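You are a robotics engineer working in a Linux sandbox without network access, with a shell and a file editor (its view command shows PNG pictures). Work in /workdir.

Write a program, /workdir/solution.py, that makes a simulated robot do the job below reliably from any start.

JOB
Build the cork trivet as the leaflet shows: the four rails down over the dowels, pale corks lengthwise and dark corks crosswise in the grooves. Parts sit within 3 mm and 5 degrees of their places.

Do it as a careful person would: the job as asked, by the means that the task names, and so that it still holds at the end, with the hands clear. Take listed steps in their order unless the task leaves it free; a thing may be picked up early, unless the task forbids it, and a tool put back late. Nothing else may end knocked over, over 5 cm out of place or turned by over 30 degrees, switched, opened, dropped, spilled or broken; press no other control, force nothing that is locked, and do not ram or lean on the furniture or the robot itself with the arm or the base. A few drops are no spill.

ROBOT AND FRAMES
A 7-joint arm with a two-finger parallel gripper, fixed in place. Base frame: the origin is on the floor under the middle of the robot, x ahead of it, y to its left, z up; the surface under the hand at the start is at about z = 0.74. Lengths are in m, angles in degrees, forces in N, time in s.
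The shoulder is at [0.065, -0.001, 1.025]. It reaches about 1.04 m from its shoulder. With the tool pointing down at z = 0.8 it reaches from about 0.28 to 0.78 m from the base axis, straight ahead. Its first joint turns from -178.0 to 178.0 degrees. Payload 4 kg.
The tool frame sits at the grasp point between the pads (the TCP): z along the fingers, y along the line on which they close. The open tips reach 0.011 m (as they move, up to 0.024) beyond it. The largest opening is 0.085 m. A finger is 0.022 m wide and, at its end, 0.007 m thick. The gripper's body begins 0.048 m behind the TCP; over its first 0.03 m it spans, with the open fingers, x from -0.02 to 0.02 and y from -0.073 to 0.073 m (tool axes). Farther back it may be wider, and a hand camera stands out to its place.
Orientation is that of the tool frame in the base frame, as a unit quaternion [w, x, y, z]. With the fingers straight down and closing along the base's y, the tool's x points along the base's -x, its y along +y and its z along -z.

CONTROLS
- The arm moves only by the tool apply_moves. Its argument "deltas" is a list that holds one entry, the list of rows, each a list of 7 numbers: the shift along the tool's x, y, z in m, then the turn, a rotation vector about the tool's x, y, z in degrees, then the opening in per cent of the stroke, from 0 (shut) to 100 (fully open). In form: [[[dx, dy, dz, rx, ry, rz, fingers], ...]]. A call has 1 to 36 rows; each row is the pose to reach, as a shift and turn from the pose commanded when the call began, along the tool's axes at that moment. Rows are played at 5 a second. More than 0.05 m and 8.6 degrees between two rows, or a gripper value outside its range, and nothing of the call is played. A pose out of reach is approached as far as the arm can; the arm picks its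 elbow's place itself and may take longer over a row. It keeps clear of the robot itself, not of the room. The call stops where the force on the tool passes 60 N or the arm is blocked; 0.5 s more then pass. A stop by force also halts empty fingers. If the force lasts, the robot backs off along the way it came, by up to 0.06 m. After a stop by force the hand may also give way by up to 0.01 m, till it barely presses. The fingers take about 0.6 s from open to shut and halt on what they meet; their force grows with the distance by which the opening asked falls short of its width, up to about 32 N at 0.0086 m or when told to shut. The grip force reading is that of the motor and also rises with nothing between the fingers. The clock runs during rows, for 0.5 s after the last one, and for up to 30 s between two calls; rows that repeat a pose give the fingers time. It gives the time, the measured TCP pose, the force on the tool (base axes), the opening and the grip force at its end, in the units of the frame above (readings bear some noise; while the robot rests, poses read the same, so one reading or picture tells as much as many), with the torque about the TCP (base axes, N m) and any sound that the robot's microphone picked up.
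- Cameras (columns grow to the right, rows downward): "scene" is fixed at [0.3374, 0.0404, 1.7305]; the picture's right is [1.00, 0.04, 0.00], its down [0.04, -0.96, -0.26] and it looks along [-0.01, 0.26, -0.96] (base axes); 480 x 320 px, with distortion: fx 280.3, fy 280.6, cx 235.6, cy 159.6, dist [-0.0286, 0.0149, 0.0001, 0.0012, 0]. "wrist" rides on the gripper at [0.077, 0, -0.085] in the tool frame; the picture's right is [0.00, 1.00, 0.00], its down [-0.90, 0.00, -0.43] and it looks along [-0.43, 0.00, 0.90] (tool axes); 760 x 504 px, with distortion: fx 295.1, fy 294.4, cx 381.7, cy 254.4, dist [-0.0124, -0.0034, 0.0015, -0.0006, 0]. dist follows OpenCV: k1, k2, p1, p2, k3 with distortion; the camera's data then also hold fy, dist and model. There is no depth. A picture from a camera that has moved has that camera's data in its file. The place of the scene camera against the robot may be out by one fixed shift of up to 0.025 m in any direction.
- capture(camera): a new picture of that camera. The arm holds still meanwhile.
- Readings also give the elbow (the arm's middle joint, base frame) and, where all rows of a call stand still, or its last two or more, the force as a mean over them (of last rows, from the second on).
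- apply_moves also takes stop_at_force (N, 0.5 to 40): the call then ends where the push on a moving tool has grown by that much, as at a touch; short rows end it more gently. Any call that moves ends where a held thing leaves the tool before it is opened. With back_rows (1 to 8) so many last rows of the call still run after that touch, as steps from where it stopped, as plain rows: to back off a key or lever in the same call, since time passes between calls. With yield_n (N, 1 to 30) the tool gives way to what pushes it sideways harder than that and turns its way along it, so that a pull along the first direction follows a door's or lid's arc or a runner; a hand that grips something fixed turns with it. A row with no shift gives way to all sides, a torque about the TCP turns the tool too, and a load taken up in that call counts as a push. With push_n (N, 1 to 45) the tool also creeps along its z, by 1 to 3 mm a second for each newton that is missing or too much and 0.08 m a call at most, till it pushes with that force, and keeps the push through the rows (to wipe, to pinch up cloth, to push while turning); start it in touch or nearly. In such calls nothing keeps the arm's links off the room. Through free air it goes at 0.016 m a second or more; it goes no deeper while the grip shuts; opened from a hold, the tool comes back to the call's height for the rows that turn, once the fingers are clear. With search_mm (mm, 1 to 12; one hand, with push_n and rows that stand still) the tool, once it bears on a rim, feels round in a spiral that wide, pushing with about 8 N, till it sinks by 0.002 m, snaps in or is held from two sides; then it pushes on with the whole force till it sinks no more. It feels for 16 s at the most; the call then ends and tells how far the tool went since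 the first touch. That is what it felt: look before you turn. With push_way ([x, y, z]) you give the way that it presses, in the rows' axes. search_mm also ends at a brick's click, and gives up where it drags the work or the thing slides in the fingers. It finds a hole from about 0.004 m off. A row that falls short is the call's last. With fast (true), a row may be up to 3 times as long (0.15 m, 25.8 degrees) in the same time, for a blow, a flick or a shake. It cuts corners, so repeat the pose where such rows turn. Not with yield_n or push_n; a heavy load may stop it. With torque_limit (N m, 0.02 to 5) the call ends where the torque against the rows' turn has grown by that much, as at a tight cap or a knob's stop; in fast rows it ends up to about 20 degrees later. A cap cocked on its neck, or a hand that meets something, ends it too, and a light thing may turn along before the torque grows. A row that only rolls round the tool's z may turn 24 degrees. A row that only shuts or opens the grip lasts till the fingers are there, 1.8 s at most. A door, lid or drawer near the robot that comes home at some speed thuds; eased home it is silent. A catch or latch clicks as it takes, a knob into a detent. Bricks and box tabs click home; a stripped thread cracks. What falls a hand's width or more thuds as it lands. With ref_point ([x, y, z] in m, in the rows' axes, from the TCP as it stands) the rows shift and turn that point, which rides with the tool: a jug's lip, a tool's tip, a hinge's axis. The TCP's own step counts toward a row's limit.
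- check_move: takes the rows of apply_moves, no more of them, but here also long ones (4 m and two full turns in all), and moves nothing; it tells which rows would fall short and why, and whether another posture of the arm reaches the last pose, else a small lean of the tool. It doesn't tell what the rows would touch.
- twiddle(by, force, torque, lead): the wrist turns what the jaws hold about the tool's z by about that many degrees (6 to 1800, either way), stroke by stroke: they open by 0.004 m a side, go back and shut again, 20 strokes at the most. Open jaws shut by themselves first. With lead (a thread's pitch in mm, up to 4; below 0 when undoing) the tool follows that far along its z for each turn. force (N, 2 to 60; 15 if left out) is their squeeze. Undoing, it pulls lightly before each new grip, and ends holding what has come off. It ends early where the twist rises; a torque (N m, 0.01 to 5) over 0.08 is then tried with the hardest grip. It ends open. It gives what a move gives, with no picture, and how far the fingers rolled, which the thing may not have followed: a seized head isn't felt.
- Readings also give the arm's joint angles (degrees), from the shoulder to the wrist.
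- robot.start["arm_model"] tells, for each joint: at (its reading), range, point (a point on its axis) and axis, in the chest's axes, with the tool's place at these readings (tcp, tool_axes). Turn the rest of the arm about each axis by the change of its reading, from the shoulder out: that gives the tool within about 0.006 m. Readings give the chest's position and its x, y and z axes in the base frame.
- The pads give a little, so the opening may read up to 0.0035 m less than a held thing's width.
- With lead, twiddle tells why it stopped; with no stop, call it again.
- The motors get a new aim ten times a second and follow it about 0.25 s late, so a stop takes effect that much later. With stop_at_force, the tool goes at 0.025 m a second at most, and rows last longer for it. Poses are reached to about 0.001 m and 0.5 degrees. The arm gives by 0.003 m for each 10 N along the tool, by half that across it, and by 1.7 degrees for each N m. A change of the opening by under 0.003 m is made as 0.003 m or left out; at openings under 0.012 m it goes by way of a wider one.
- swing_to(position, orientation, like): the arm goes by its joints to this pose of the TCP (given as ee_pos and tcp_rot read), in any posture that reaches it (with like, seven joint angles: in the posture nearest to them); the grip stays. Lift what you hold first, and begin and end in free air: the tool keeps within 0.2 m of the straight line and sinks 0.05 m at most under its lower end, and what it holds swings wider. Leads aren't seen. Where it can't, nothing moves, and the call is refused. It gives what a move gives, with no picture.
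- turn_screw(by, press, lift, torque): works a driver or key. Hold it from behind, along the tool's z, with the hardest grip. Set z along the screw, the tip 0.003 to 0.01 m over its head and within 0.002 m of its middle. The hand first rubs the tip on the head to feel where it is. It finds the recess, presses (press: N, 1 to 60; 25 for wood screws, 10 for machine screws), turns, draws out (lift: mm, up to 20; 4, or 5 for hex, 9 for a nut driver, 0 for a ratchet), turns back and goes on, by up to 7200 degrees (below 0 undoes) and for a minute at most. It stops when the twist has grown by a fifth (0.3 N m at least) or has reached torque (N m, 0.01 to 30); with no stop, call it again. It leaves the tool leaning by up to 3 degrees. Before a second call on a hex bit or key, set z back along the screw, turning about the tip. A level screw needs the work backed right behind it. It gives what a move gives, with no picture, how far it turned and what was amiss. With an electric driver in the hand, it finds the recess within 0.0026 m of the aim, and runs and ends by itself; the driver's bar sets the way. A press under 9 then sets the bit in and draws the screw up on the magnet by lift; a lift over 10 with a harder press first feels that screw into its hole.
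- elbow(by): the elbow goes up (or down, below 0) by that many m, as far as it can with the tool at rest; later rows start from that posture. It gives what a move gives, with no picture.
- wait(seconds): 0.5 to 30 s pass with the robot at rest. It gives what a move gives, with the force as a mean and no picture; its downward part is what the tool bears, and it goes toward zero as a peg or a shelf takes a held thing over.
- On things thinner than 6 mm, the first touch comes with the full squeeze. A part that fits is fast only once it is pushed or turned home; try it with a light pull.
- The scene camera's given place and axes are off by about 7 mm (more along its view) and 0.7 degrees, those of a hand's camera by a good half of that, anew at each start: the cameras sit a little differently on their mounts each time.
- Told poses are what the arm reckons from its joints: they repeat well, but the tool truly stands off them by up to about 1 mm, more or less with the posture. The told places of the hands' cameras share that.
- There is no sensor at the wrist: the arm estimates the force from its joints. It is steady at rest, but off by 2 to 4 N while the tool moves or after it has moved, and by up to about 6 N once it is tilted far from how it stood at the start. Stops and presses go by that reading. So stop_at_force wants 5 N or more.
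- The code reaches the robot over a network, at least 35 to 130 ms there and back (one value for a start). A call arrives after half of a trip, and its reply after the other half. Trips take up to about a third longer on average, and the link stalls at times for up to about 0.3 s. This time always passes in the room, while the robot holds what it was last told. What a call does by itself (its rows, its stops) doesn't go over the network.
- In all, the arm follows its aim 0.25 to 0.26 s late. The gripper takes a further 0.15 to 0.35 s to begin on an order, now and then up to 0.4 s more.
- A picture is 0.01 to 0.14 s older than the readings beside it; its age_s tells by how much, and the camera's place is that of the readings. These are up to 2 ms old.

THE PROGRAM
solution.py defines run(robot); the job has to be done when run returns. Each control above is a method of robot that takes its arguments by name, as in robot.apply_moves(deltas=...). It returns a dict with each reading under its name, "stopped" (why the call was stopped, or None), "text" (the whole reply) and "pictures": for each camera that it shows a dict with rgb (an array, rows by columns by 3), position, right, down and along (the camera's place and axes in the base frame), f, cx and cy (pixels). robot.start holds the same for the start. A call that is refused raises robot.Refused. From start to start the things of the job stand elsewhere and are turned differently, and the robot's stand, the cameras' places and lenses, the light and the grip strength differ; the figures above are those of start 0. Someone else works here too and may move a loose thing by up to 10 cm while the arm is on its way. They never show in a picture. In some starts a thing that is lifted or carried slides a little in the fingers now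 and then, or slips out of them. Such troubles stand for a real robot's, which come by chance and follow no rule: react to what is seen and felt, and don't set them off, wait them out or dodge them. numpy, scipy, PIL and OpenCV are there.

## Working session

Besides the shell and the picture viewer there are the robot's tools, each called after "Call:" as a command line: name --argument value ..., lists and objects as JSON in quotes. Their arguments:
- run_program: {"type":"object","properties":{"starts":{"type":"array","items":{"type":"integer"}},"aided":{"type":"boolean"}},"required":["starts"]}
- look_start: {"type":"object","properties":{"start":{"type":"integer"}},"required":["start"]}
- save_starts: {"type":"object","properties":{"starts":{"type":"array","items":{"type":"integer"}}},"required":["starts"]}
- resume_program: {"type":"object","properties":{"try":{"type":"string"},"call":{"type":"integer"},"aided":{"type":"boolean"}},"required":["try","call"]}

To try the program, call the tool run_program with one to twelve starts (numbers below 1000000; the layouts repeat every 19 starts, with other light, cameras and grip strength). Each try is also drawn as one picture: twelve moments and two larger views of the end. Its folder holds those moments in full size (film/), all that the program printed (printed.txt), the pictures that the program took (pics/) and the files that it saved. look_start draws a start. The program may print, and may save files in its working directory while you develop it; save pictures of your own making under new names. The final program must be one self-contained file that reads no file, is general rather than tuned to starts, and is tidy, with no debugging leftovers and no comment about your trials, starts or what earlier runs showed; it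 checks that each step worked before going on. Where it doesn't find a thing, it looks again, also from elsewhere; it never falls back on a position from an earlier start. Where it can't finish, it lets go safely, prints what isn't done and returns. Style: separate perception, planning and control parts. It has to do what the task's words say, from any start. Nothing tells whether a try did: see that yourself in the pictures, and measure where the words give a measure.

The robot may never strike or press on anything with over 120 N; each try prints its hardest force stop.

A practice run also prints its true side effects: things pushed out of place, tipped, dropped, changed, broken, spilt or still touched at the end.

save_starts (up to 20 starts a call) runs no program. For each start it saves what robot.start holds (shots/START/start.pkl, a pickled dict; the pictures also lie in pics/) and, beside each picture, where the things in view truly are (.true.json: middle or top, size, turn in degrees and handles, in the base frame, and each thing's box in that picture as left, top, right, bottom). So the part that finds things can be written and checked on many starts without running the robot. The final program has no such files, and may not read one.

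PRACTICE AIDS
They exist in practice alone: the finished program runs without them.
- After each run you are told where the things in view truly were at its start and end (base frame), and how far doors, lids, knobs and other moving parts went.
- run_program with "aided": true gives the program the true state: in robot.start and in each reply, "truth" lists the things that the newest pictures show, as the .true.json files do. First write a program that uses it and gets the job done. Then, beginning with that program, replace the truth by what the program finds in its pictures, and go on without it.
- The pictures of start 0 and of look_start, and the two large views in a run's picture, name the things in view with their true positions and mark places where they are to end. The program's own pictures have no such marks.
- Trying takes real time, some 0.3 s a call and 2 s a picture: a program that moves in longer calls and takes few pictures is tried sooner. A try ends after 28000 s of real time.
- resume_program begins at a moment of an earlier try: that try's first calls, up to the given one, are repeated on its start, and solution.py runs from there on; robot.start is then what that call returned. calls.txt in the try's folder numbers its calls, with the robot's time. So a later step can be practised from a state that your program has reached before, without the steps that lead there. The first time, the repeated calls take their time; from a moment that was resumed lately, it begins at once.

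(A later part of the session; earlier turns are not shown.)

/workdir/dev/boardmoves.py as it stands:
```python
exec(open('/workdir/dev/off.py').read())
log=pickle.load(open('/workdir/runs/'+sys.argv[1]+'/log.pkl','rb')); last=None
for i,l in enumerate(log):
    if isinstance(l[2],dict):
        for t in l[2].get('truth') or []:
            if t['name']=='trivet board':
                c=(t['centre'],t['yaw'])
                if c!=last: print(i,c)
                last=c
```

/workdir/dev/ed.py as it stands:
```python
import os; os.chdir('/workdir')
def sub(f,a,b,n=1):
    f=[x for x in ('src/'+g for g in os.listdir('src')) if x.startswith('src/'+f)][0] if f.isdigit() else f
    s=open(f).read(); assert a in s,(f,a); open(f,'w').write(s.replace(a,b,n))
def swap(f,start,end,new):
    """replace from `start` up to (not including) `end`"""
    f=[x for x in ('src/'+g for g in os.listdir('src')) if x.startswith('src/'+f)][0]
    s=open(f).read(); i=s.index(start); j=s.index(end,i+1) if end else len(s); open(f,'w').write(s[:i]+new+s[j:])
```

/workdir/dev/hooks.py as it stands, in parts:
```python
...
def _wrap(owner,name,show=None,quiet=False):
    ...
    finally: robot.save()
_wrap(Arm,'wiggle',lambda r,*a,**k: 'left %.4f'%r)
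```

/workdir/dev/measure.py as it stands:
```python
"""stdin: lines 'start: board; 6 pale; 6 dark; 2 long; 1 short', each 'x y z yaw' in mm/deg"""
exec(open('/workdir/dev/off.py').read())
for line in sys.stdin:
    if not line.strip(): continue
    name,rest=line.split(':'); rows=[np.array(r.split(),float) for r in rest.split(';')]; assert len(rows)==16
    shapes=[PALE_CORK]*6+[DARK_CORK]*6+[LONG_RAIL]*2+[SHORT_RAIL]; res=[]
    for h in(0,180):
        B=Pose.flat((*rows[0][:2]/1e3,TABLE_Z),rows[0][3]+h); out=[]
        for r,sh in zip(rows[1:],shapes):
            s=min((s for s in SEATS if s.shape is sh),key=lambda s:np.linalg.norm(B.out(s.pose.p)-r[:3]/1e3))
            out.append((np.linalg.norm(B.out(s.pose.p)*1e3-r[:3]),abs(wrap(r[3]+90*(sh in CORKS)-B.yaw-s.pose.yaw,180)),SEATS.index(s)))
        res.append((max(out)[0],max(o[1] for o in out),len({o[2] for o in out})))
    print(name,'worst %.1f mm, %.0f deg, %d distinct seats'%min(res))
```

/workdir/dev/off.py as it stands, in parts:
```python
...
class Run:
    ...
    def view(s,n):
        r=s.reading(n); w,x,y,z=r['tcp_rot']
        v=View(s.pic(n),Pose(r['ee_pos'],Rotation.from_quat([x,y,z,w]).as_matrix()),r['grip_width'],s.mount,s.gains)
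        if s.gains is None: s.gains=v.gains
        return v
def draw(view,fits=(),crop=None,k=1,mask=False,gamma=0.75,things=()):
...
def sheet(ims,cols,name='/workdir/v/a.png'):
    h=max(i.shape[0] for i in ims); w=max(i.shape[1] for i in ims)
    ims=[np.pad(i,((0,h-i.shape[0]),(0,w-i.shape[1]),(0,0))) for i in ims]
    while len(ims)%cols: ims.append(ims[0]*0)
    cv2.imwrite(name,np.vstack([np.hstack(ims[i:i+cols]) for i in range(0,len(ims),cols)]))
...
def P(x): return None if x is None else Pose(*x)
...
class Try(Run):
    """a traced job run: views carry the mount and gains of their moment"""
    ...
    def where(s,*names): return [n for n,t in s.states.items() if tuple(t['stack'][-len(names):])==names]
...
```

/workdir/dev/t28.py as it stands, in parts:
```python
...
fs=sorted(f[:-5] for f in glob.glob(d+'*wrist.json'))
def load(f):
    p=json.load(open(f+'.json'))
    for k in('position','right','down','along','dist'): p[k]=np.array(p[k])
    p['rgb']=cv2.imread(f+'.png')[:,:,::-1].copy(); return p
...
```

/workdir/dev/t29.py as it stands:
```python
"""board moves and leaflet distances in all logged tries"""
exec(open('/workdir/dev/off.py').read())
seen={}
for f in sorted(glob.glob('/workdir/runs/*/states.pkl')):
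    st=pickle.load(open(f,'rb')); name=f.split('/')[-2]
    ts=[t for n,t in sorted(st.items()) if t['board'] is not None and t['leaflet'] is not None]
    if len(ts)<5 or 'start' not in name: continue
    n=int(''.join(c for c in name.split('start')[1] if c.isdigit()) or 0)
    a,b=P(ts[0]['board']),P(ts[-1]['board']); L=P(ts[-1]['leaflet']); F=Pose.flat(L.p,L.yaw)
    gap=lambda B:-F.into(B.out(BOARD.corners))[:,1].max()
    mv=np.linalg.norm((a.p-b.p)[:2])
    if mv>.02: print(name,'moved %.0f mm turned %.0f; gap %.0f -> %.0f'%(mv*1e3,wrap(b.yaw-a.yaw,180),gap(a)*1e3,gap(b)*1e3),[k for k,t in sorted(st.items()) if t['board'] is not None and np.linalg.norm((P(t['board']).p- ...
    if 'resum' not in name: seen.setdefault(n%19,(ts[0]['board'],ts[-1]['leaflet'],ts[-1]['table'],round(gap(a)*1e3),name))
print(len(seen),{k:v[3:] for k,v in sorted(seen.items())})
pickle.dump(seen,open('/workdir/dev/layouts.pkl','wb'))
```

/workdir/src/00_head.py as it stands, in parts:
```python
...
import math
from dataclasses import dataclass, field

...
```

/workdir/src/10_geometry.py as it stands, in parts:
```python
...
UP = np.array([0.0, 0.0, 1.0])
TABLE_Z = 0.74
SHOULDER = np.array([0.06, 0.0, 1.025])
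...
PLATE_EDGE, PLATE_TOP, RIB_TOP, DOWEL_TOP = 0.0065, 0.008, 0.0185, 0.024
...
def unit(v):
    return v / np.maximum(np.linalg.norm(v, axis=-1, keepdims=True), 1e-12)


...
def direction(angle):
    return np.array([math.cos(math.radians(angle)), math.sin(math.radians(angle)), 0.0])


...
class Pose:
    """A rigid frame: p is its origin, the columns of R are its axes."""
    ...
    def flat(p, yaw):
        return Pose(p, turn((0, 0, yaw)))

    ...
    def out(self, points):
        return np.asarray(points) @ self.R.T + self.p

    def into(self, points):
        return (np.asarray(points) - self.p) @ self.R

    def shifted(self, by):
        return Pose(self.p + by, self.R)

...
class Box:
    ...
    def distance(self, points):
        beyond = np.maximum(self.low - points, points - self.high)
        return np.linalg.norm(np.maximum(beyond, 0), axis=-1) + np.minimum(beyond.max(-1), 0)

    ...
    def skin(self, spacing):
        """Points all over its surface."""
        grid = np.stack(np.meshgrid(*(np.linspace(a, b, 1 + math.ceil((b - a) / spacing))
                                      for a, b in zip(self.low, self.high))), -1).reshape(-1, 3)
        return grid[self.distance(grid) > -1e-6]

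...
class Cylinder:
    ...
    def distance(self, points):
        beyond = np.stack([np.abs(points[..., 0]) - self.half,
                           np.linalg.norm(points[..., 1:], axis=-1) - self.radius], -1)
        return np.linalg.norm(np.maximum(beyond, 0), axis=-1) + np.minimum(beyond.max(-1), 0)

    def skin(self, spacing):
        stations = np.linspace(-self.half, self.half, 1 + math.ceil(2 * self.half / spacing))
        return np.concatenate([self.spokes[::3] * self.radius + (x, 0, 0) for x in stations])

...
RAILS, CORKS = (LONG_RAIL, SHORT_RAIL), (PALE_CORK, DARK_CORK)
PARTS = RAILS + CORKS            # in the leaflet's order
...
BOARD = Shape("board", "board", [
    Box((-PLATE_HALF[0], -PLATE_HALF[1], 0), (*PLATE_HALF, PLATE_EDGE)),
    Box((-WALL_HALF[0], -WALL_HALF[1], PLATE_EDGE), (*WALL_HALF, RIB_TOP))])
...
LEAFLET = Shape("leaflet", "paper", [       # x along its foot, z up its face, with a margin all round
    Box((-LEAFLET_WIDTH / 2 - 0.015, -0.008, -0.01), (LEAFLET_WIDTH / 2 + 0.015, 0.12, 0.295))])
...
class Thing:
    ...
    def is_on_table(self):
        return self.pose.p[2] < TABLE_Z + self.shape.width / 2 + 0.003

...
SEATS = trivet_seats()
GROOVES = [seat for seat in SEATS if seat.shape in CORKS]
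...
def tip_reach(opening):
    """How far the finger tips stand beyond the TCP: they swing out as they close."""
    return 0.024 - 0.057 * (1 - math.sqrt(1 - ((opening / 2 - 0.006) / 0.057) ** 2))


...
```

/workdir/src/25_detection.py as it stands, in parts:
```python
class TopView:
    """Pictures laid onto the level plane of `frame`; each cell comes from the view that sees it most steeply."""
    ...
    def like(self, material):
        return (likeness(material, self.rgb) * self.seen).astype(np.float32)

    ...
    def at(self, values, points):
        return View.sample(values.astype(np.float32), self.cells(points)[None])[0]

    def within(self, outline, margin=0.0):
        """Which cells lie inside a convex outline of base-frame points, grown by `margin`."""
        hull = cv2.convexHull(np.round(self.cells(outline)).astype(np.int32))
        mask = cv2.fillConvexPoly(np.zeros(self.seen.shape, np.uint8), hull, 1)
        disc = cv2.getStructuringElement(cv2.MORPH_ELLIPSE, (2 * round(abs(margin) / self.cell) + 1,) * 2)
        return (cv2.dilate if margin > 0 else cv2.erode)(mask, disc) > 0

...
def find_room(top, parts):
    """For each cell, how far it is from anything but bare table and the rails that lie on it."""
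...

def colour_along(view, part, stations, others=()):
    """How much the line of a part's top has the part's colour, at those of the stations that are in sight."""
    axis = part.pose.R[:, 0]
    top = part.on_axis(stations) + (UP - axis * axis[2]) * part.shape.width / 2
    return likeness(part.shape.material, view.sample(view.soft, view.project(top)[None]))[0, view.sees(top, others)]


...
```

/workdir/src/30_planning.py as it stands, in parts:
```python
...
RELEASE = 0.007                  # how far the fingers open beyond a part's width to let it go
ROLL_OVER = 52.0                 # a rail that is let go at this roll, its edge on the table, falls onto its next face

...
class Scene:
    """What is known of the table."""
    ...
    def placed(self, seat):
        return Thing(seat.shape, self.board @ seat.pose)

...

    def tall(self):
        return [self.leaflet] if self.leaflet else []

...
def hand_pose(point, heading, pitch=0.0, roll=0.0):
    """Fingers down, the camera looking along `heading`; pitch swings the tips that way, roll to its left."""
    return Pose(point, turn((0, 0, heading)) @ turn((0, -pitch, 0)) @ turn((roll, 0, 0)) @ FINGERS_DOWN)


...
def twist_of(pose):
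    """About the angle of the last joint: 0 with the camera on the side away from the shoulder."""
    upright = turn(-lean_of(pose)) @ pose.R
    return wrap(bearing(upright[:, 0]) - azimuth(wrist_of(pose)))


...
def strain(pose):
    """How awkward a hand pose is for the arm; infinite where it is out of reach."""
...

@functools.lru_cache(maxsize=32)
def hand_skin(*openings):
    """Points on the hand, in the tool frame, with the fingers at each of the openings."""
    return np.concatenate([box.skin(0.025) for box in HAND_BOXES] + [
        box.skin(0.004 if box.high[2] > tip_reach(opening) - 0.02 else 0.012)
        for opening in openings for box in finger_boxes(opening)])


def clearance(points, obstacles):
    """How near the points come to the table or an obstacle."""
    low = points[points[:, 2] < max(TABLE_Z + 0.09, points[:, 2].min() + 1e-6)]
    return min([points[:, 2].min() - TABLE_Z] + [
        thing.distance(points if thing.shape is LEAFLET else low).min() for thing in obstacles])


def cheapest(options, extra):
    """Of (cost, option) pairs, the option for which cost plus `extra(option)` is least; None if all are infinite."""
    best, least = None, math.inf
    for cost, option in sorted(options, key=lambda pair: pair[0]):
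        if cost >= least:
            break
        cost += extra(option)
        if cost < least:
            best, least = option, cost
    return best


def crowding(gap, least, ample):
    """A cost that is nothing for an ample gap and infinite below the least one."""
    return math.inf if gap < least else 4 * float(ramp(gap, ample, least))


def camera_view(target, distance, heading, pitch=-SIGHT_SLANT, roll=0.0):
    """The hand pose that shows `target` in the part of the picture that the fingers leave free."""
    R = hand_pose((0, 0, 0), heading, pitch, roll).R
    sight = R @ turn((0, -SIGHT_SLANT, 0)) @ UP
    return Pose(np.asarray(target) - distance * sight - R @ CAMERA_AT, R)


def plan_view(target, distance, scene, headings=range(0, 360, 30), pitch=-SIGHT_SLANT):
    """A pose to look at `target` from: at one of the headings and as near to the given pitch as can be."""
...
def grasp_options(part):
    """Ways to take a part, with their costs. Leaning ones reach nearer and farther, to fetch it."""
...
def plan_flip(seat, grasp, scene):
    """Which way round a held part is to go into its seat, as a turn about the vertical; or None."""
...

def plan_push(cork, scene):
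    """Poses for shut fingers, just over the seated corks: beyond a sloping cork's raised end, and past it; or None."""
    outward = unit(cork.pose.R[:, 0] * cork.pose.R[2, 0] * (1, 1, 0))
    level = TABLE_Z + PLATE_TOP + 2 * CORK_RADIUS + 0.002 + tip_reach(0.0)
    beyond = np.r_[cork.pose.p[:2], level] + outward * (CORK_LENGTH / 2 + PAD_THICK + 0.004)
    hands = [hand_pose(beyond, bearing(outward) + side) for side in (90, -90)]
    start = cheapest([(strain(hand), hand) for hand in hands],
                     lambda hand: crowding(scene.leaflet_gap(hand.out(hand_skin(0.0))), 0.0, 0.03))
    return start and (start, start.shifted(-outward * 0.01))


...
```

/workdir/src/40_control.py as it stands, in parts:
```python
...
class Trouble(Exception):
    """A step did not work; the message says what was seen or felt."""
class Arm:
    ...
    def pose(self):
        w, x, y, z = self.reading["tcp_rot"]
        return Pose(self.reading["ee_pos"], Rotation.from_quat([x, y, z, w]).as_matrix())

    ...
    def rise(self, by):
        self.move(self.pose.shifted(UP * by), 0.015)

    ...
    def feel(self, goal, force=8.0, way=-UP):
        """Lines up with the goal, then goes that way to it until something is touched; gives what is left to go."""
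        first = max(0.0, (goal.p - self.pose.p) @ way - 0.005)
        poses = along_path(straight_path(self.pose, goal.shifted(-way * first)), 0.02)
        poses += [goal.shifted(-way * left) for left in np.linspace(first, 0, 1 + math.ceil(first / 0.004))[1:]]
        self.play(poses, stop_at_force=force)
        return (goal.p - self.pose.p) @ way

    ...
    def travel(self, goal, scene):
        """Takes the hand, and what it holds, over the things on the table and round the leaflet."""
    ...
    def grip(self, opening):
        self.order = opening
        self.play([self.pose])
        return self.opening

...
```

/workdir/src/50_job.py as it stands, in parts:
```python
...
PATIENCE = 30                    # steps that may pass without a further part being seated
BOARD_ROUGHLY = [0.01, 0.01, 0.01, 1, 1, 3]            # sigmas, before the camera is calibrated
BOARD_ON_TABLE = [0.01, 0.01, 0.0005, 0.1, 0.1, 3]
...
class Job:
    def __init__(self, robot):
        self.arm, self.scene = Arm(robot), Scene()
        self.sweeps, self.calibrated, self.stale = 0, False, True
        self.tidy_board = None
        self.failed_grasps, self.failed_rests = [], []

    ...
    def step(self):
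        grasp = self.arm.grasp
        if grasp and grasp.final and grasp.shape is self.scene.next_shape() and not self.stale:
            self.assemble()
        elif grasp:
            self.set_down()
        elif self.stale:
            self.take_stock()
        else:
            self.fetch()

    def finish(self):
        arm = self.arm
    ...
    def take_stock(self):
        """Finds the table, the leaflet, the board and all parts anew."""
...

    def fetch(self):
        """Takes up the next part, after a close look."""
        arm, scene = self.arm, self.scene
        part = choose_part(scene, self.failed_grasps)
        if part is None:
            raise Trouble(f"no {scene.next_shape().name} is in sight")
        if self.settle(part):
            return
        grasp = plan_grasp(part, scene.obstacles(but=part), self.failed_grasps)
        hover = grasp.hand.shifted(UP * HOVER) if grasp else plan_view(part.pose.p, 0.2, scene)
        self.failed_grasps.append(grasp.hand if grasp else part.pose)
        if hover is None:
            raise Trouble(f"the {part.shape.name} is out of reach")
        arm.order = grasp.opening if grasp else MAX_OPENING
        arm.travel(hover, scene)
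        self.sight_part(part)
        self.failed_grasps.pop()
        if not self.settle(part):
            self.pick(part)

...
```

```bash
cd /workdir && cat > dev/t30.py <<'EOF'
"""how often a moved board has a seat that the planner rejects"""
exec(open('/workdir/dev/off.py').read())
import collections
lay=pickle.load(open('/workdir/dev/layouts.pkl','rb')); rng=np.random.default_rng(0)
G={sh:min(grasp_options(Thing(sh,Pose.flat((.4,0,TABLE_Z+sh.width/2),0))),key=lambda o:o[0])[1] for sh in PARTS}
plan=globals().get('plan_seating') or plan_flip
cnt=collections.Counter(); N=0; bad=0; rows=[]
least=float(sys.argv[1])
for k,(b,l,table,_,_) in sorted(lay.items()):
    B,L=P(b),Thing(LEAFLET,P(l)); F=Pose.flat(L.pose.p,L.pose.yaw); n=0
    while n<int(sys.argv[2]):
        Q=Pose.flat(B.p+rng.uniform(.04,.1)*direction(rng.uniform(0,360)),B.yaw+rng.uniform(-8,8)+180*rng.integers(2))
        c=Q.out(BOARD.skin[BOARD.skin[:,2]<1e-6]); f=F.into(c)
        gap=np.hypot(np.maximum(np.abs(f[:,0])-.21,0),np.minimum(f[:,1],0)).min()
        if gap<least or min(cv2.pointPolygonTest(np.float32(table[:,:2]),tuple(map(float,p[:2])),True) for p in Q.out(BOARD.corners))<.01: continue
        n+=1; N+=1; sc=Scene(table,L,Q); fails=set()
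        for s in SEATS:
            if plan(s,G[s.shape],sc) is None:
                free=Scene(table,None,Q); fails.add((s.shape.name.split()[1] if s.shape in CORKS else s.shape.name,'reach' if plan(s,G[s.shape],free) is None else 'leaflet'))
        if plan_view(Q.p,.22,sc) is None: fails.add(('view',''))
        cnt.update(fails); bad+=bool(fails)
        if fails: rows.append((k,round(gap*1e3),round(np.linalg.norm((Q.p-SHOULDER)[:2]),3),sorted(fails)))
print(N,'boards,',bad,'with a rejected seat',dict(cnt))
for r in rows[:int(sys.argv[3]) if len(sys.argv)>3 else 0]: print(r)
EOF
time python3 dev/t30.py 0.02 30 60
```

```text
570 boards, 45 with a rejected seat {('cork', 'leaflet'): 22, ('long rail', 'leaflet'): 3, ('long rail', 'reach'): 12, ('short rail', 'leaflet'): 3, ('short rail', 'reach'): 12, ('cork', 'reach'): 2}
(2, 35, np.float64(0.428), [('cork', 'leaflet')])
(2, 26, np.float64(0.468), [('long rail', 'leaflet')])
(3, 154, np.float64(0.302), [('long rail', 'reach')])
(3, 30, np.float64(0.448), [('cork', 'leaflet')])
(3, 23, np.float64(0.45), [('cork', 'leaflet'), ('long rail', 'leaflet')])
(3, 165, np.float64(0.304), [('long rail', 'reach')])
(3, 170, np.float64(0.293), [('long rail', 'reach')])
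(3, 175, np.float64(0.286), [('long rail', 'reach')])
(4, 26, np.float64(0.552), [('cork', 'leaflet'), ('short rail', 'leaflet')])
(5, 26, np.float64(0.575), [('cork', 'leaflet')])
(5, 35, np.float64(0.556), [('cork', 'leaflet')])
(6, 34, np.float64(0.485), [('cork', 'leaflet')])
(6, 23, np.float64(0.5), [('cork', 'leaflet')])
(7, 34, np.float64(0.444), [('cork', 'leaflet')])
(7, 161, np.float64(0.317), [('short rail', 'reach')])
(7, 146, np.float64(0.335), [('short rail', 'reach')])
(7, 156, np.float64(0.318), [('short rail', 'reach')])
(7, 160, np.float64(0.325), [('short rail', 'reach')])
(7, 161, np.float64(0.312), [('short rail', 'reach')])
(7, 31, np.float64(0.445), [('cork', 'leaflet')])
(7, 25, np.float64(0.454), [('cork', 'leaflet'), ('short rail', 'leaflet')])
(7, 171, np.float64(0.312), [('short rail', 'reach')])
(7, 161, np.float64(0.309), [('short rail', 'reach')])
(8, 37, np.float64(0.619), [('short rail', 'reach')])
(8, 24, np.float64(0.64), [('cork', 'reach'), ('short rail', 'reach')])
(8, 38, np.float64(0.634), [('cork', 'leaflet'), ('short rail', 'reach')])
(8, 56, np.float64(0.623), [('short rail', 'reach')])
(8, 29, np.float64(0.637), [('cork', 'reach'), ('short rail', 'reach')])
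(9, 245, np.float64(0.29), [('long rail', 'reach')])
(9, 234, np.float64(0.296), [('long rail', 'reach')])
(9, 235, np.float64(0.29), [('long rail', 'reach')])
(10, 26, np.float64(0.466), [('cork', 'leaflet')])
(11, 80, np.float64(0.652), [('long rail', 'reach')])
(11, 79, np.float64(0.655), [('long rail', 'reach')])
(11, 83, np.float64(0.649), [('long rail', 'reach')])
(11, 83, np.float64(0.647), [('long rail', 'reach')])
(12, 39, np.float64(0.494), [('cork', 'leaflet')])
(12, 22, np.float64(0.562), [('cork', 'leaflet')])
(12, 31, np.float64(0.496), [('cork', 'leaflet')])
(14, 38, np.float64(0.561), [('cork', 'leaflet')])
(17, 37, np.float64(0.536), [('cork', 'leaflet')])
(17, 24, np.float64(0.552), [('cork', 'leaflet'), ('short rail', 'leaflet')])
(18, 39, np.float64(0.631), [('cork', 'leaflet')])
(18, 30, np.float64(0.639), [('cork', 'leaflet'), ('long rail', 'leaflet')])
(18, 29, np.float64(0.644), [('cork', 'leaflet'), ('long rail', 'reach')])
real	0m14.494s
user	0m14.651s
sys	0m0.040s
```

```bash
cd /workdir && sed -n 1,90p src/25_detection.py && grep -n "find_room" -r src dev/hooks.py && cat build.sh && cat dev/tr.sh && cat dev/exp_drop.py | head -40
```

```text
class TopView:
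    """Pictures laid onto the level plane of `frame`; each cell comes from the view that sees it most steeply."""

    def __init__(self, views, frame, half, cell, hiding=()):
        self.frame, self.cell = frame, cell
        x, y = np.meshgrid(*(np.arange(-h, h, cell) for h in half))
        self.points = frame.out(np.stack([x, y, 0 * x], -1))
        self.rgb = np.zeros(x.shape + (3,), np.float32)
        steepest, self.seen = np.full(x.shape, 0.45), np.zeros(x.shape, bool)
        for view in views:
            soft = view.soft
            for band in (slice(row, row + 64) for row in range(0, len(x), 64)):     # bands keep the memory small
                pixels, rays = view.project(self.points[band]), self.points[band] - view.camera.p
                steep = -unit(rays)[..., 2] * (view.sample(view.clear, pixels) > 0.99)
                better = steep > steepest[band]
                for thing in hiding:
                    better[better] = thing.entry(view.camera.p, rays[better]) > 1
                self.rgb[band][better] = view.sample(soft, pixels)[better]
                self.seen[band][better], steepest[band][better] = True, steep[better]

    def like(self, material):
        return (likeness(material, self.rgb) * self.seen).astype(np.float32)

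    def cells(self, points):
        """Columns and rows under base-frame points."""
        return (self.frame.into(points)[:, :2] - self.frame.into(self.points[0, 0])[:2]) / self.cell

    def at(self, values, points):
        return View.sample(values.astype(np.float32), self.cells(points)[None])[0]

    def within(self, outline, margin=0.0):
        """Which cells lie inside a convex outline of base-frame points, grown by `margin`."""
        hull = cv2.convexHull(np.round(self.cells(outline)).astype(np.int32))
        mask = cv2.fillConvexPoly(np.zeros(self.seen.shape, np.uint8), hull, 1)
        disc = cv2.getStructuringElement(cv2.MORPH_ELLIPSE, (2 * round(abs(margin) / self.cell) + 1,) * 2)
        return (cv2.dilate if margin > 0 else cv2.erode)(mask, disc) > 0

    def stencil(self, length, width, angle, offset=0.0):
        """A kernel that covers a turned rectangle, shifted sideways by `offset`."""
        reach = math.ceil(0.5 * math.hypot(length, width + 2 * abs(offset)) / self.cell) + 1
        x, y = np.meshgrid(*[np.arange(-reach, reach + 1) * self.cell] * 2)
        c, s = direction(angle)[:2]
        along, across = np.abs(c * x + s * y), np.abs(c * y - s * x - offset)
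        return (ramp(along, (length + self.cell) / 2, (length - self.cell) / 2)
                * ramp(across, (width + self.cell) / 2, (width - self.cell) / 2)).astype(np.float32)

    def peaks(self, score_at, angles, least, apart):
        """The poses at which the best score over all angles is a local maximum, best first."""
        best, best_angle = np.full(self.seen.shape, -np.inf, np.float32), np.zeros(self.seen.shape)
        for angle in angles:
            score = score_at(angle)
            best_angle[score > best] = angle
            best = np.maximum(best, score)
        size = 2 * round(apart / self.cell) + 1
        cells = np.argwhere((best > least) & (best >= cv2.dilate(best, np.ones((size, size), np.uint8))))
        cells = sorted(map(tuple, cells), key=lambda cell: -best[cell])
        return [Pose.flat(self.points[cell], self.frame.yaw + best_angle[cell]) for cell in cells]

    def rectangles(self, evidence, length, width, least):
        """Where a rectangle of this size is filled by the evidence and stands out from its surroundings."""
        evidence = np.where(self.seen, evidence, 0.3).astype(np.float32)

        def score_at(angle):
            outer = self.stencil(length + 0.016, width + 0.016, angle)
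            inner = self.stencil(length - 0.002, width - 0.002, angle)
            inner = np.pad(inner, (len(outer) - len(inner)) // 2)
            kernel = inner / inner.sum() - 0.6 * (outer - inner) / (outer - inner).sum()
            return cv2.filter2D(evidence, -1, kernel, borderType=cv2.BORDER_CONSTANT)

        angles = np.arange(0, 180, np.clip(math.degrees(0.012 / length) * 1.5, 5, 15))
        return self.peaks(score_at, angles, least, 0.45 * width)


def best_view(views, thing):
    """The view that shows most of a thing, and of these the steepest."""
    points = thing.pose.out(thing.shape.skin[::5])
    return max(views, key=lambda view: view.sees(points).mean() + 0.5 * unit(view.camera.p - thing.pose.p)[2])


def find_table(top):
    """The outline of the green table top, or None."""
    green = cv2.morphologyEx((top.like("table") > 0.5).astype(np.uint8), cv2.MORPH_OPEN, np.ones((3, 3)))
    _, labels, stats, _ = cv2.connectedComponentsWithStats(green)
    large = 1 + np.flatnonzero(stats[1:, cv2.CC_STAT_AREA] * top.cell ** 2 > 0.01)
    points = top.points[np.isin(labels, large)]
    return points[cv2.convexHull(points[:, :2].astype(np.float32), returnPoints=False)[:, 0]] if len(points) else None


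src/50_job.py:120:        scene.room = find_room(scene.grid, scene.loose)
src/25_detection.py:122:def find_room(top, parts):
#!/bin/bash
cd /workdir && cat src/*.py "$@" > solution.py && python3 -m py_compile solution.py && wc -l solution.py; rm -rf __pycache__
#!/bin/bash
# tr.sh run from to : compact trace of calls from..to
awk -v a=$2 -v b=$3 '$1 ~ /^[0-9]+$/ {on=($1>=a && $1<=b)} on' /workdir/runs/$1/trace.txt | grep -vE "^ +[0-9]+ +capture|^          [a-z]" | sed -E "s/ +/ /g; s/None \['mean force.*//; s/None \['out of reach.*/OOR/; s/stopped in row ([0-9]+): the force.*/TOUCH\1/; s/\([0-9.]+s\)//; s/np\.(float64|True_|False_)/\1/g; s/apply_moves/mv/; s/, /,/g" | cut -c1-170


def exp(job):
    rng=np.random.default_rng(int(job.arm.robot.start['pictures']['wrist']['rgb'].sum())+SALT)
    orig=Job.assemble; tried=set()
    def assemble(self):
        arm,scene=self.arm,self.scene; k=len(scene.seated)
        if k not in tried and rng.random()<(P_RAIL if k<4 else P_CORK):
            tried.add(k)
            for _ in range(50):
                over=rng.random()<P_BOARD
                p=scene.board.out((rng.uniform(-.12,.12),rng.uniform(-.09,.09),0)) if over else arm.pose.p+np.r_[rng.normal(0,.02,2),0]
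                tilt=rng.normal(0,5 if arm.grasp.shape in RAILS else 12),rng.normal(0,15)
                hand=hand_pose((*p[:2],0),bearing(-arm.pose.R[:,0])+rng.uniform(-1,1)*(90 if over else 15),*tilt)
                skin=np.concatenate([hand_skin(arm.grasp.width),arm.grasp.hold.out(arm.grasp.shape.skin)])
                hand=hand.shifted(UP*(CARRY_LEVEL-hand.out(skin)[:,2].min()))
                if strain(hand)<3 and scene.leaflet_gap(hand.out(skin))>.02: break
            arm.travel(hand,scene); name=arm.grasp.shape.name
            arm.release(MAX_OPENING)
            raise Trouble(f'PROVOKED at {k} call {arm.robot.n}: {name} '+('over board %s'%(scene.board.into(p)[:2]*1e3).round() if over else 'at pick'))
        tried.add(k)
        return orig(self)
    Job.assemble=assemble
    job.run()
SALT,P_RAIL,P_CORK,P_BOARD=5,.4,.35,.6
```

```bash
cd /workdir && cat > /tmp/e.py <<'EOF'
exec(open('/workdir/dev/ed.py').read())
sub('00','from dataclasses import dataclass, field','from dataclasses import dataclass, field, replace')
swap('25','def find_room(top, parts):','def colour_along','''def find_room(top, known):
    """For each cell, how far it is from anything but bare table and the known things that lie on it."""
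    free = top.like("table") > 0.5
    for thing in known:
        free |= top.within(thing.skin, 0.012)
    free = cv2.morphologyEx(free.astype(np.uint8), cv2.MORPH_CLOSE, np.ones((3, 3)))
    return cv2.distanceTransform(free, cv2.DIST_L2, 5) * top.cell


''')
sub('50','scene.room = find_room(scene.grid, scene.loose)','scene.room = find_room(scene.grid, scene.rails_on_table())')
sub('30','''    def tall(self):''','''    def rails_on_table(self):
        return [part for part in self.loose if part.shape in RAILS and part.is_on_table()]

    def tall(self):''')
sub('30','''ROLL_OVER = 52.0 ''','''PINCH_OPENING = 0.02             # at which the fingers fit into the two grooves beside a rib
ROLL_OVER = 52.0 ''')
sub('30','''def plan_push(cork, scene):''','''@functools.lru_cache
def usual_grasp(shape):
    """The grasp that a part is taken in where nothing is in the way."""
    options = grasp_options(Thing(shape, Pose((0, 0, TABLE_Z + shape.width / 2))))
    return min(options, key=lambda option: option[0])[1]


def is_workable(scene, slack):
    """Whether each open seat can be reached, also if the board lay off by `slack`."""
    variants = [replace(scene, board=scene.board.shifted(slack * direction(angle))) for angle in range(0, 360, 90)]
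    return all(plan_flip(seat, usual_grasp(seat.shape), variant) is not None
               for seat in SEATS if seat not in scene.seated for variant in variants)


def plan_shift(scene, room):
    """The shortest shift over bare table that makes the board workable; or None."""
    def difficulty(shift):
        swept = np.concatenate([scene.board.out(BOARD.corners) + shift, scene.board.out(BOARD.skin[::3]) + shift / 2,
                                scene.board.out(BOARD.skin[::3]) + shift])
        gap = min([scene.grid.at(room, swept).min()] + [part.distance(swept).min() for part in scene.loose])
        cost = 0.005 * crowding(gap, 0.002, 0.01)
        if cost < math.inf and not is_workable(replace(scene, board=scene.board.shifted(shift)), 0.008):
            return math.inf
        return cost

    return cheapest([(length, length * direction(angle))
                     for length in np.arange(0.01, 0.101, 0.01) for angle in range(0, 360, 15)], difficulty)


def plan_pinch(scene, shift):
    """A hand pose astride a rib between two empty grooves, from which the board can be shifted so; or None."""
    def difficulty(hand):
        gap = min([math.inf] + [thing.distance(hand.out(hand_skin(PINCH_OPENING, 0.0))).min()
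                                for thing in scene.tall() + scene.loose])
        return sum(strain(hand.shifted(by)) for by in (0 * UP, 0.04 * UP, shift)) + crowding(gap, 0.001, 0.02)

    options = []
    for pair, half_turn in itertools.product(zip(GROOVES[::2], GROOVES[1::2]), (0, 180)):
        if not any(groove in scene.seated for groove in pair):
            middle = (pair[0].pose.p + pair[1].pose.p)[:2] / 2
            point = scene.board.out((*middle, PLATE_TOP + 0.004 + tip_reach(0.0)))
            options.append((40 * np.linalg.norm(middle), hand_pose(point, scene.placed(pair[0]).pose.yaw + half_turn)))
    return cheapest(options, difficulty)


def plan_push(cork, scene):''')
sub('50','''BOARD_ROUGHLY =''','''MOST_SLIDES = 3                  # tries at sliding the board into reach
BOARD_ROUGHLY =''')
sub('50','self.sweeps, self.calibrated, self.stale = 0, False, True','self.sweeps, self.slides, self.calibrated, self.stale = 0, 0, False, True')
sub('50','''            self.take_stock()
        else:
            self.fetch()''','''            self.take_stock()
        elif self.slides < MOST_SLIDES and not is_workable(self.scene, 0.003):
            self.slide_board()
        else:
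            self.fetch()''')
sub('50','''    def fetch(self):''','''    def slide_board(self):
        """Takes the board by a rib and slides it to where all its open seats are in reach."""
        arm, scene = self.arm, self.scene
        self.slides += 1
        self.take_stock()
        shift = plan_shift(scene, find_room(scene.grid, scene.rails_on_table() + [Thing(BOARD, scene.board)]))
        hand = None if shift is None else plan_pinch(scene, shift)
        if hand is None:
            raise Trouble("there is no way to slide the board into reach")
        arm.order = PINCH_OPENING
        arm.travel(hand.shifted(UP * 0.03), scene)
        if arm.feel(hand) > 0.002:
            raise Trouble("the fingers met something on the way to the board's rib")
        arm.grip(0.0)
        arm.feel(hand.shifted(shift), 15.0, unit(shift))
        arm.grip(PINCH_OPENING)
        arm.rise(0.03)
        self.stale = True

    def fetch(self):''')
EOF
python3 /tmp/e.py && cat > dev/t31.py <<'EOF'
"""real tables with the board put elsewhere: is a slide needed, and is one found"""
exec(open('/workdir/dev/off.py').read())
import collections,time
lay=pickle.load(open('/workdir/dev/layouts.pkl','rb')); rng=np.random.default_rng(1); cnt=collections.Counter(); lens=[]; slow=0
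for k,(b,l,table,_,name) in sorted(lay.items()):
    T=Try(name); ns=[n for n in T.where('sweep')][:8]
    n0=[n for n,t in sorted(T.states.items()) if t['loose'] and t['leaflet'] is not None][0]
    sc=T.scene(n0); B0=P(b); L=sc.leaflet
    sc.board=B0; sc.grid=TopView([T.view(n) for n in ns],Pose((0.3,0,TABLE_Z)),(0.7,1.0),0.004,[L])
    t=time.time(); ok=[is_workable(replace(sc,board=Pose.flat(B0.p,B0.yaw+h)),.003) for h in(0,180)]
    print(k,name,len(sc.loose),'as laid out workable',ok,'%.2fs'%((time.time()-t)/2),flush=True)
    base=find_room(sc.grid,sc.rails_on_table()+[Thing(BOARD,B0)]); F=Pose.flat(L.pose.p,L.pose.yaw); n=0
    for _ in range(400):
        Q=Pose.flat(B0.p+rng.uniform(.04,.1)*direction(rng.uniform(0,360)),B0.yaw+rng.uniform(-8,8)+180*rng.integers(2))
        c=Q.out(BOARD.skin)
        if sc.grid.at(base,c).min()<.006 or min(p.distance(c).min() for p in sc.loose)<.006: continue
        n+=1; cnt['boards']+=1
        s2=replace(sc,board=Q)
        if not is_workable(s2,.003):
            cnt['unworkable']+=1; t=time.time()
            sh=plan_shift(s2,find_room(sc.grid,sc.rails_on_table()+[Thing(BOARD,B0),Thing(BOARD,Q)])); h=None if sh is None else plan_pinch(s2,sh); slow=max(slow,time.time()-t)
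            cnt['no shift' if sh is None else 'no pinch' if h is None else 'slide']+=1
            if h is None: print('   ',k,'FAIL',sh,Q.p,Q.yaw,'bare',is_workable(s2,0),'gap',-F.into(c)[:,1].max())
            else: lens.append(round(np.linalg.norm(sh)*100))
        if n>=25: break
print(dict(cnt),collections.Counter(lens),'slowest %.1fs'%slow)
EOF
time python3 dev/t31.py
```

```text
0 009_start0 16 as laid out workable [True, True] 0.06s
1 011_start1 16 as laid out workable [True, True] 0.04s
2 011_start2 16 as laid out workable [True, True] 0.04s
3 011_start3 16 as laid out workable [True, True] 0.04s
4 023_start23 16 as laid out workable [True, True] 0.04s
5 023_start24 16 as laid out workable [True, True] 0.03s
6 019_start6 16 as laid out workable [True, True] 0.03s
7 020_start7 16 as laid out workable [True, True] 0.03s
8 011_start8 16 as laid out workable [True, True] 0.03sTraceback (most recent call last):
  File "/workdir/dev/t31.py", line 7, in <module>
    n0=[n for n,t in sorted(T.states.items()) if t['loose'] and t['leaflet'] is not None][0]
       ~~~~~~~~~~~~~~~~~~~~~~~~~~~~~~~~~~~~~~~~~~~~~~~~~~~~~~~~~~~~~~~~~~~~~~~~~~~~~~~~~~^^^
IndexError: list index out of range

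real	0m30.909s
user	0m30.626s
sys	0m0.156s
```

```bash
cd /workdir && sed -i "s/if 'resum' not in name: seen/if any(len(t['loose'])>=14 for t in ts): seen/" dev/t29.py && python3 dev/t29.py | tail -1 && time python3 dev/t31.py
```

```text
19 {0: (117, '009_start0'), 1: (172, '011_start1'), 2: (67, '011_start2'), 3: (87, '011_start3'), 4: (103, '023_start23'), 5: (105, '023_start24'), 6: (98, '019_start6'), 7: (76, '020_start7'), 8: (101, '011_start8'), 9: (161, '021_start9'), 10: (67, '021_start29'), 11: (146, '020_start11'), 12: (57, '021_start31'), 13: (119, '024_start32'), 14: (119, '021_start33'), 15: (88, '021_start34'), 16: (54, '023_start35'), 17: (66, '024_start36'), 18: (89, '020_start18')}
0 009_start0 16 as laid out workable [True, True] 0.06s
1 011_start1 16 as laid out workable [True, True] 0.03s
2 011_start2 16 as laid out workable [True, True] 0.03s
3 011_start3 16 as laid out workable [True, True] 0.03s
4 023_start23 16 as laid out workable [True, True] 0.03s
5 023_start24 16 as laid out workable [True, True] 0.03s
6 019_start6 16 as laid out workable [True, True] 0.03s
7 020_start7 16 as laid out workable [True, True] 0.03s
8 011_start8 16 as laid out workable [True, True] 0.03s
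9 021_start9 16 as laid out workable [True, True] 0.03s
10 021_start29 16 as laid out workable [True, True] 0.03s
11 020_start11 16 as laid out workable [True, True] 0.03s
12 021_start31 16 as laid out workable [True, True] 0.03s
13 024_start32 16 as laid out workable [True, True] 0.03s
14 021_start33 16 as laid out workable [True, True] 0.03s
15 021_start34 16 as laid out workable [True, True] 0.03s
16 023_start35 16 as laid out workable [True, True] 0.03s
17 024_start36 16 as laid out workable [True, True] 0.03s
18 020_start18 16 as laid out workable [True, True] 0.03s
{'boards': 463, 'unworkable': 92, 'slide': 92} Counter({2: 45, 1: 27, 3: 19, 4: 1}) slowest 0.7s
real	0m58.687s
user	0m58.402s
sys	0m0.192s
```

```bash
cd /workdir && cat > /tmp/e.py <<'EOF'
exec(open('/workdir/dev/ed.py').read())
swap('30','''    def difficulty(shift):
        swept''','''        gap = min([scene.grid.at(room, swept)''','''    foot = scene.board.out(BOARD.skin[BOARD.skin[:, 2] == 0])

    def difficulty(shift):
        swept = np.concatenate([foot + shift / 2, foot + shift])
''')
sub('dev/hooks.py',"_wrap(Arm,'wiggle'","_wrap(_G,'plan_shift',lambda r,*a,**k: r)\n_wrap(_G,'plan_pinch',lambda r,*a,**k: r and (r.p.round(4).tolist(),'tw %.0f'%twist_of(r)))\n_wrap(Arm,'wiggle'")
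EOF
python3 /tmp/e.py && grep -n "def plan_shift" -A18 src/30_planning.py && python3 dev/t31.py | tail -1 && ./build.sh dev/hooks.py
```

```text
336:def plan_shift(scene, room):
337-    """The shortest shift over bare table that makes the board workable; or None."""
338-    foot = scene.board.out(BOARD.skin[BOARD.skin[:, 2] == 0])
339-
340-    def difficulty(shift):
341-        swept = np.concatenate([foot + shift / 2, foot + shift])
342-        gap = min([scene.grid.at(room, swept).min()] + [part.distance(swept).min() for part in scene.loose])
343-        cost = 0.005 * crowding(gap, 0.002, 0.01)
344-        if cost < math.inf and not is_workable(replace(scene, board=scene.board.shifted(shift)), 0.008):
345-            return math.inf
346-        return cost
347-
348-    return cheapest([(length, length * direction(angle))
349-                     for length in np.arange(0.01, 0.101, 0.01) for angle in range(0, 360, 15)], difficulty)
350-
351-
352-def plan_pinch(scene, shift):
353-    """A hand pose astride a rib between two empty grooves, from which the board can be shifted so; or None."""
354-    def difficulty(hand):
{'boards': 463, 'unworkable': 92, 'slide': 92} Counter({2: 45, 1: 27, 3: 19, 4: 1}) slowest 0.8s
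1953 solution.py
```

Call:
run_program --starts '[1038]' --aided true

```text
start 1038: the program ran to its end; ended at 505 s after 309 calls; force stops 0; side effects: none; picture: runs/044_start1038/film.png
truly, at the start (base frame, m): trivet board middle [0.488, 0.267, 0.752], turned 139.0 degrees; pale trivet cork middle [0.197, 0.443, 0.756], turned 42.0 degrees; pale trivet cork middle [0.237, 0.484, 0.756], turned 45.0 degrees; pale trivet cork middle [0.278, 0.524, 0.756], turned 48.0 degrees; pale trivet cork middle [0.258, 0.383, 0.756], turned 42.0 degrees; pale trivet cork middle [0.298, 0.424, 0.756], turned 45.0 degrees; pale trivet cork middle [0.338, 0.464, 0.756], turned 48.0 degrees; dark trivet cork middle [0.601, -0.023, 0.756], turned 149.0 degrees; dark trivet cork middle [0.652, -0.05, 0.756], turned 152.0 degrees; dark trivet cork middle [0.702, -0.076, 0.756], turned 155.0 degrees; dark trivet cork middle [0.641, 0.052, 0.756], turned 149.0 degrees; dark trivet cork middle [0.691, 0.026, 0.756], turned 152.0 degrees; dark trivet cork middle [0.742, -0.001, 0.756], turned 155.0 degrees; long frame rail middle [0.396, 0.093, 0.748], turned 136.0 degrees; long frame rail middle [0.407, 0.173, 0.748], turned -47.0 degrees; short frame rail middle [0.174, 0.333, 0.748], turned 127.0 degrees
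truly, at the end (base frame, m): trivet board middle [0.488, 0.267, 0.752], turned 139.0 degrees; pale trivet cork middle [0.456, 0.314, 0.76], turned 48.0 degrees; pale trivet cork middle [0.474, 0.335, 0.76], turned 48.0 degrees; pale trivet cork middle [0.479, 0.256, 0.76], turned 49.0 degrees; pale trivet cork middle [0.557, 0.262, 0.76], turned 49.0 degrees; pale trivet cork middle [0.461, 0.236, 0.76], turned 49.0 degrees; pale trivet cork middle [0.54, 0.24, 0.76], turned 48.0 degrees; dark trivet cork middle [0.497, 0.298, 0.76], turned 138.0 degrees; dark trivet cork middle [0.517, 0.279, 0.76], turned 138.0 degrees; dark trivet cork middle [0.522, 0.201, 0.76], turned 139.0 degrees; dark trivet cork middle [0.418, 0.292, 0.76], turned 139.0 degrees; dark trivet cork middle [0.439, 0.275, 0.76], turned -41.0 degrees; dark trivet cork middle [0.502, 0.219, 0.76], turned 138.0 degrees; long frame rail middle [0.445, 0.218, 0.756], turned 139.0 degrees; long frame rail middle [0.532, 0.316, 0.756], turned -41.0 degrees; short frame rail middle [0.559, 0.205, 0.756], turned 48.0 degrees
The trivet is built.
```

Call:
resume_program --try "043_start1038" --call 28 --aided true

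```text
start 1038: the program ran to its end; ended at 631 s after 348 calls; force stops 0; side effects: none; picture: runs/045_start1038/film.png
truly, at the start (base frame, m): trivet board middle [0.488, 0.267, 0.752], turned 139.0 degrees; pale trivet cork middle [0.197, 0.443, 0.756], turned 42.0 degrees; pale trivet cork middle [0.237, 0.484, 0.756], turned 45.0 degrees; pale trivet cork middle [0.278, 0.524, 0.756], turned 48.0 degrees; pale trivet cork middle [0.258, 0.383, 0.756], turned 42.0 degrees; pale trivet cork middle [0.298, 0.424, 0.756], turned 45.0 degrees; pale trivet cork middle [0.338, 0.464, 0.756], turned 48.0 degrees; dark trivet cork middle [0.601, -0.023, 0.756], turned 149.0 degrees; dark trivet cork middle [0.652, -0.05, 0.756], turned 152.0 degrees; dark trivet cork middle [0.702, -0.076, 0.756], turned 155.0 degrees; dark trivet cork middle [0.641, 0.052, 0.756], turned 149.0 degrees; dark trivet cork middle [0.691, 0.026, 0.756], turned 152.0 degrees; dark trivet cork middle [0.742, -0.001, 0.756], turned 155.0 degrees; long frame rail middle [0.396, 0.093, 0.748], turned 136.0 degrees; long frame rail middle [0.407, 0.173, 0.748], turned -47.0 degrees; short frame rail middle [0.174, 0.333, 0.748], turned 127.0 degrees
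truly, at the end (base frame, m): trivet board middle [0.431, 0.312, 0.752], turned 139.0 degrees; pale trivet cork middle [0.398, 0.36, 0.76], turned 49.0 degrees; pale trivet cork middle [0.417, 0.38, 0.76], turned 49.0 degrees; pale trivet cork middle [0.404, 0.281, 0.76], turned 49.0 degrees; pale trivet cork middle [0.422, 0.302, 0.76], turned 49.0 degrees; pale trivet cork middle [0.5, 0.307, 0.76], turned 49.0 degrees; pale trivet cork middle [0.482, 0.286, 0.76], turned 49.0 degrees; dark trivet cork middle [0.382, 0.32, 0.76], turned 139.0 degrees; dark trivet cork middle [0.461, 0.325, 0.76], turned 139.0 degrees; dark trivet cork middle [0.466, 0.246, 0.76], turned 139.0 degrees; dark trivet cork middle [0.361, 0.338, 0.76], turned 139.0 degrees; dark trivet cork middle [0.44, 0.344, 0.76], turned -41.0 degrees; dark trivet cork middle [0.445, 0.265, 0.76], turned 139.0 degrees; long frame rail middle [0.388, 0.263, 0.756], turned 139.0 degrees; long frame rail middle [0.475, 0.362, 0.756], turned -41.0 degrees; short frame rail middle [0.502, 0.251, 0.756], turned 49.0 degrees
The trivet is built.
```

```bash
cd /workdir && cat > /tmp/q.py <<'EOF'
__name__='x'
exec(open('/workdir/dev/t28.py').read())
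ims=[]
for f in fs[8:12]:
    v=view(f); print(os.path.basename(f),'lowest hand point over table %.3f'%(v.tool.out(hand_skin(.085))[:,2].min()-TABLE_Z))
    im=draw(v,things=[Thing(BOARD,Pose.flat((.488,.267,TABLE_Z),139))]); cv2.putText(im,os.path.basename(f),(4,22),0,.8,(255,255,255),2); ims.append(cv2.resize(im,None,fx=.7,fy=.7))
sheet(ims,2)
EOF
python3 /tmp/q.py
```

```text
021_wrist lowest hand point over table 0.347
024_wrist lowest hand point over table 0.150
026_wrist lowest hand point over table 0.109
030_wrist lowest hand point over table 0.083
```

View /workdir/v/a.png

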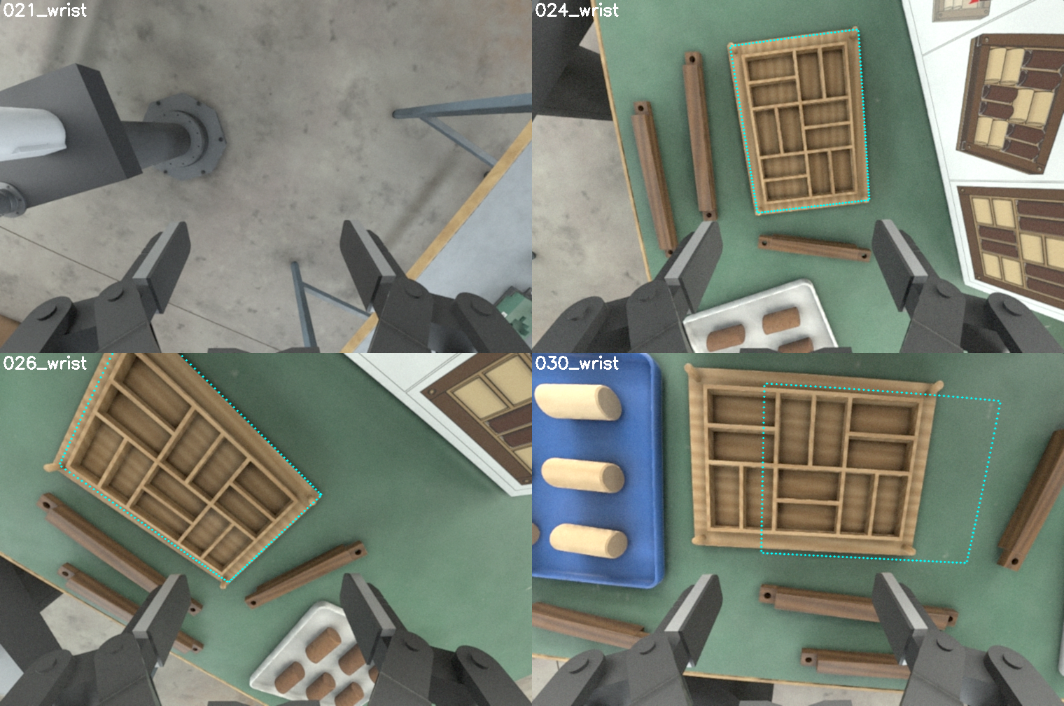

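```bash
cd /workdir && n=$(grep -n "slide_board" runs/045_start1038/trace.txt | head -1 | awk '{print $2}'); grep -nE "slide_board|plan_shift|plan_pinch" runs/045_start1038/trace.txt; a=$(grep "plan_shift" runs/045_start1038/trace.txt | head -1 | awk '{print $1}'); dev/tr.sh 045_start1038 $a $((a+8)); python3 dev/boardmoves.py 045_start1038; python3 dev/measure.py <<'EOF'
1038r: 431 312 752 139; 398 360 760 49; 417 380 760 49; 404 281 760 49; 422 302 760 49; 500 307 760 49; 482 286 760 49; 382 320 760 139; 461 325 760 139; 466 246 760 139; 361 338 760 139; 440 344 760 -41; 445 265 760 139; 388 263 756 139; 475 362 756 -41; 502 251 756 49
EOF
```

```text
84:  37  > slide_board
130:  53   plan_shift [-0.00866025 -0.005       0.        ] (0.34s)
131:  53   plan_pinch ([0.4599, 0.3397, 0.7757], 'tw 8') (0.02s)
 53 fit_board 0.95/0.95 [-1.65,-0.27,0.4,0.03,0.02,0.89] 
 53 plan_shift [-0.00866025 -0.005 0. ] 
 53 plan_pinch ([0.4599,0.3397,0.7757],'tw 8') 
 54 mv 5 t=157 [0.4599,0.3396,0.8061] j [31,45,-15,88,14,49,-3] g 0.0205 F [-1.2,-1.2,-0.3]
 55 mv 8 t=159 [0.4598,0.3394,0.7754] j [32,48,-14,89,15,45,-4] g 0.0205 F [-1.3,-1.5,0.3]
 55 feel left -0.0003 
 56 mv 1 t=161 [0.4597,0.3393,0.7753] j [32,48,-14,89,15,45,-4] g 0.0029 F [-1.7,-2.5,0.9] 
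 57 mv 3 t=163 [0.4515,0.335,0.7759] j [32,47,-14,91,15,43,-4] g 0.0029 F [-0.1,-1.6,-1.2]
 57 feel left 0.0004 
 58 mv 1 t=164 [0.4504,0.335,0.7759] j [32,47,-14,91,15,43,-5] g 0.0202 F [-0.8,-1.6,-1.9] 
 59 mv 3 t=166 [0.4512,0.3349,0.8062] j [31,44,-15,90,14,47,-4] g 0.0202 F [-2.0,-1.3,-3.3]
 59 > take_stock
 59 > sweep
 60 mv 23 t=171 [0.0685,0.4048,1.1015] j [38,28,-69,79,14,89,83] g 0.0853 F [-1.0,-0.2,-0.5]
0 ([0.441, 0.319, 0.752], 138.0)
57 ([0.433, 0.314, 0.753], 138.0)
58 ([0.433, 0.314, 0.752], 138.0)
87 ([0.433, 0.315, 0.752], 138.0)
227 ([0.431, 0.312, 0.752], 139.0)
1038r worst 2.4 mm, 0 deg, 15 distinct seats
```

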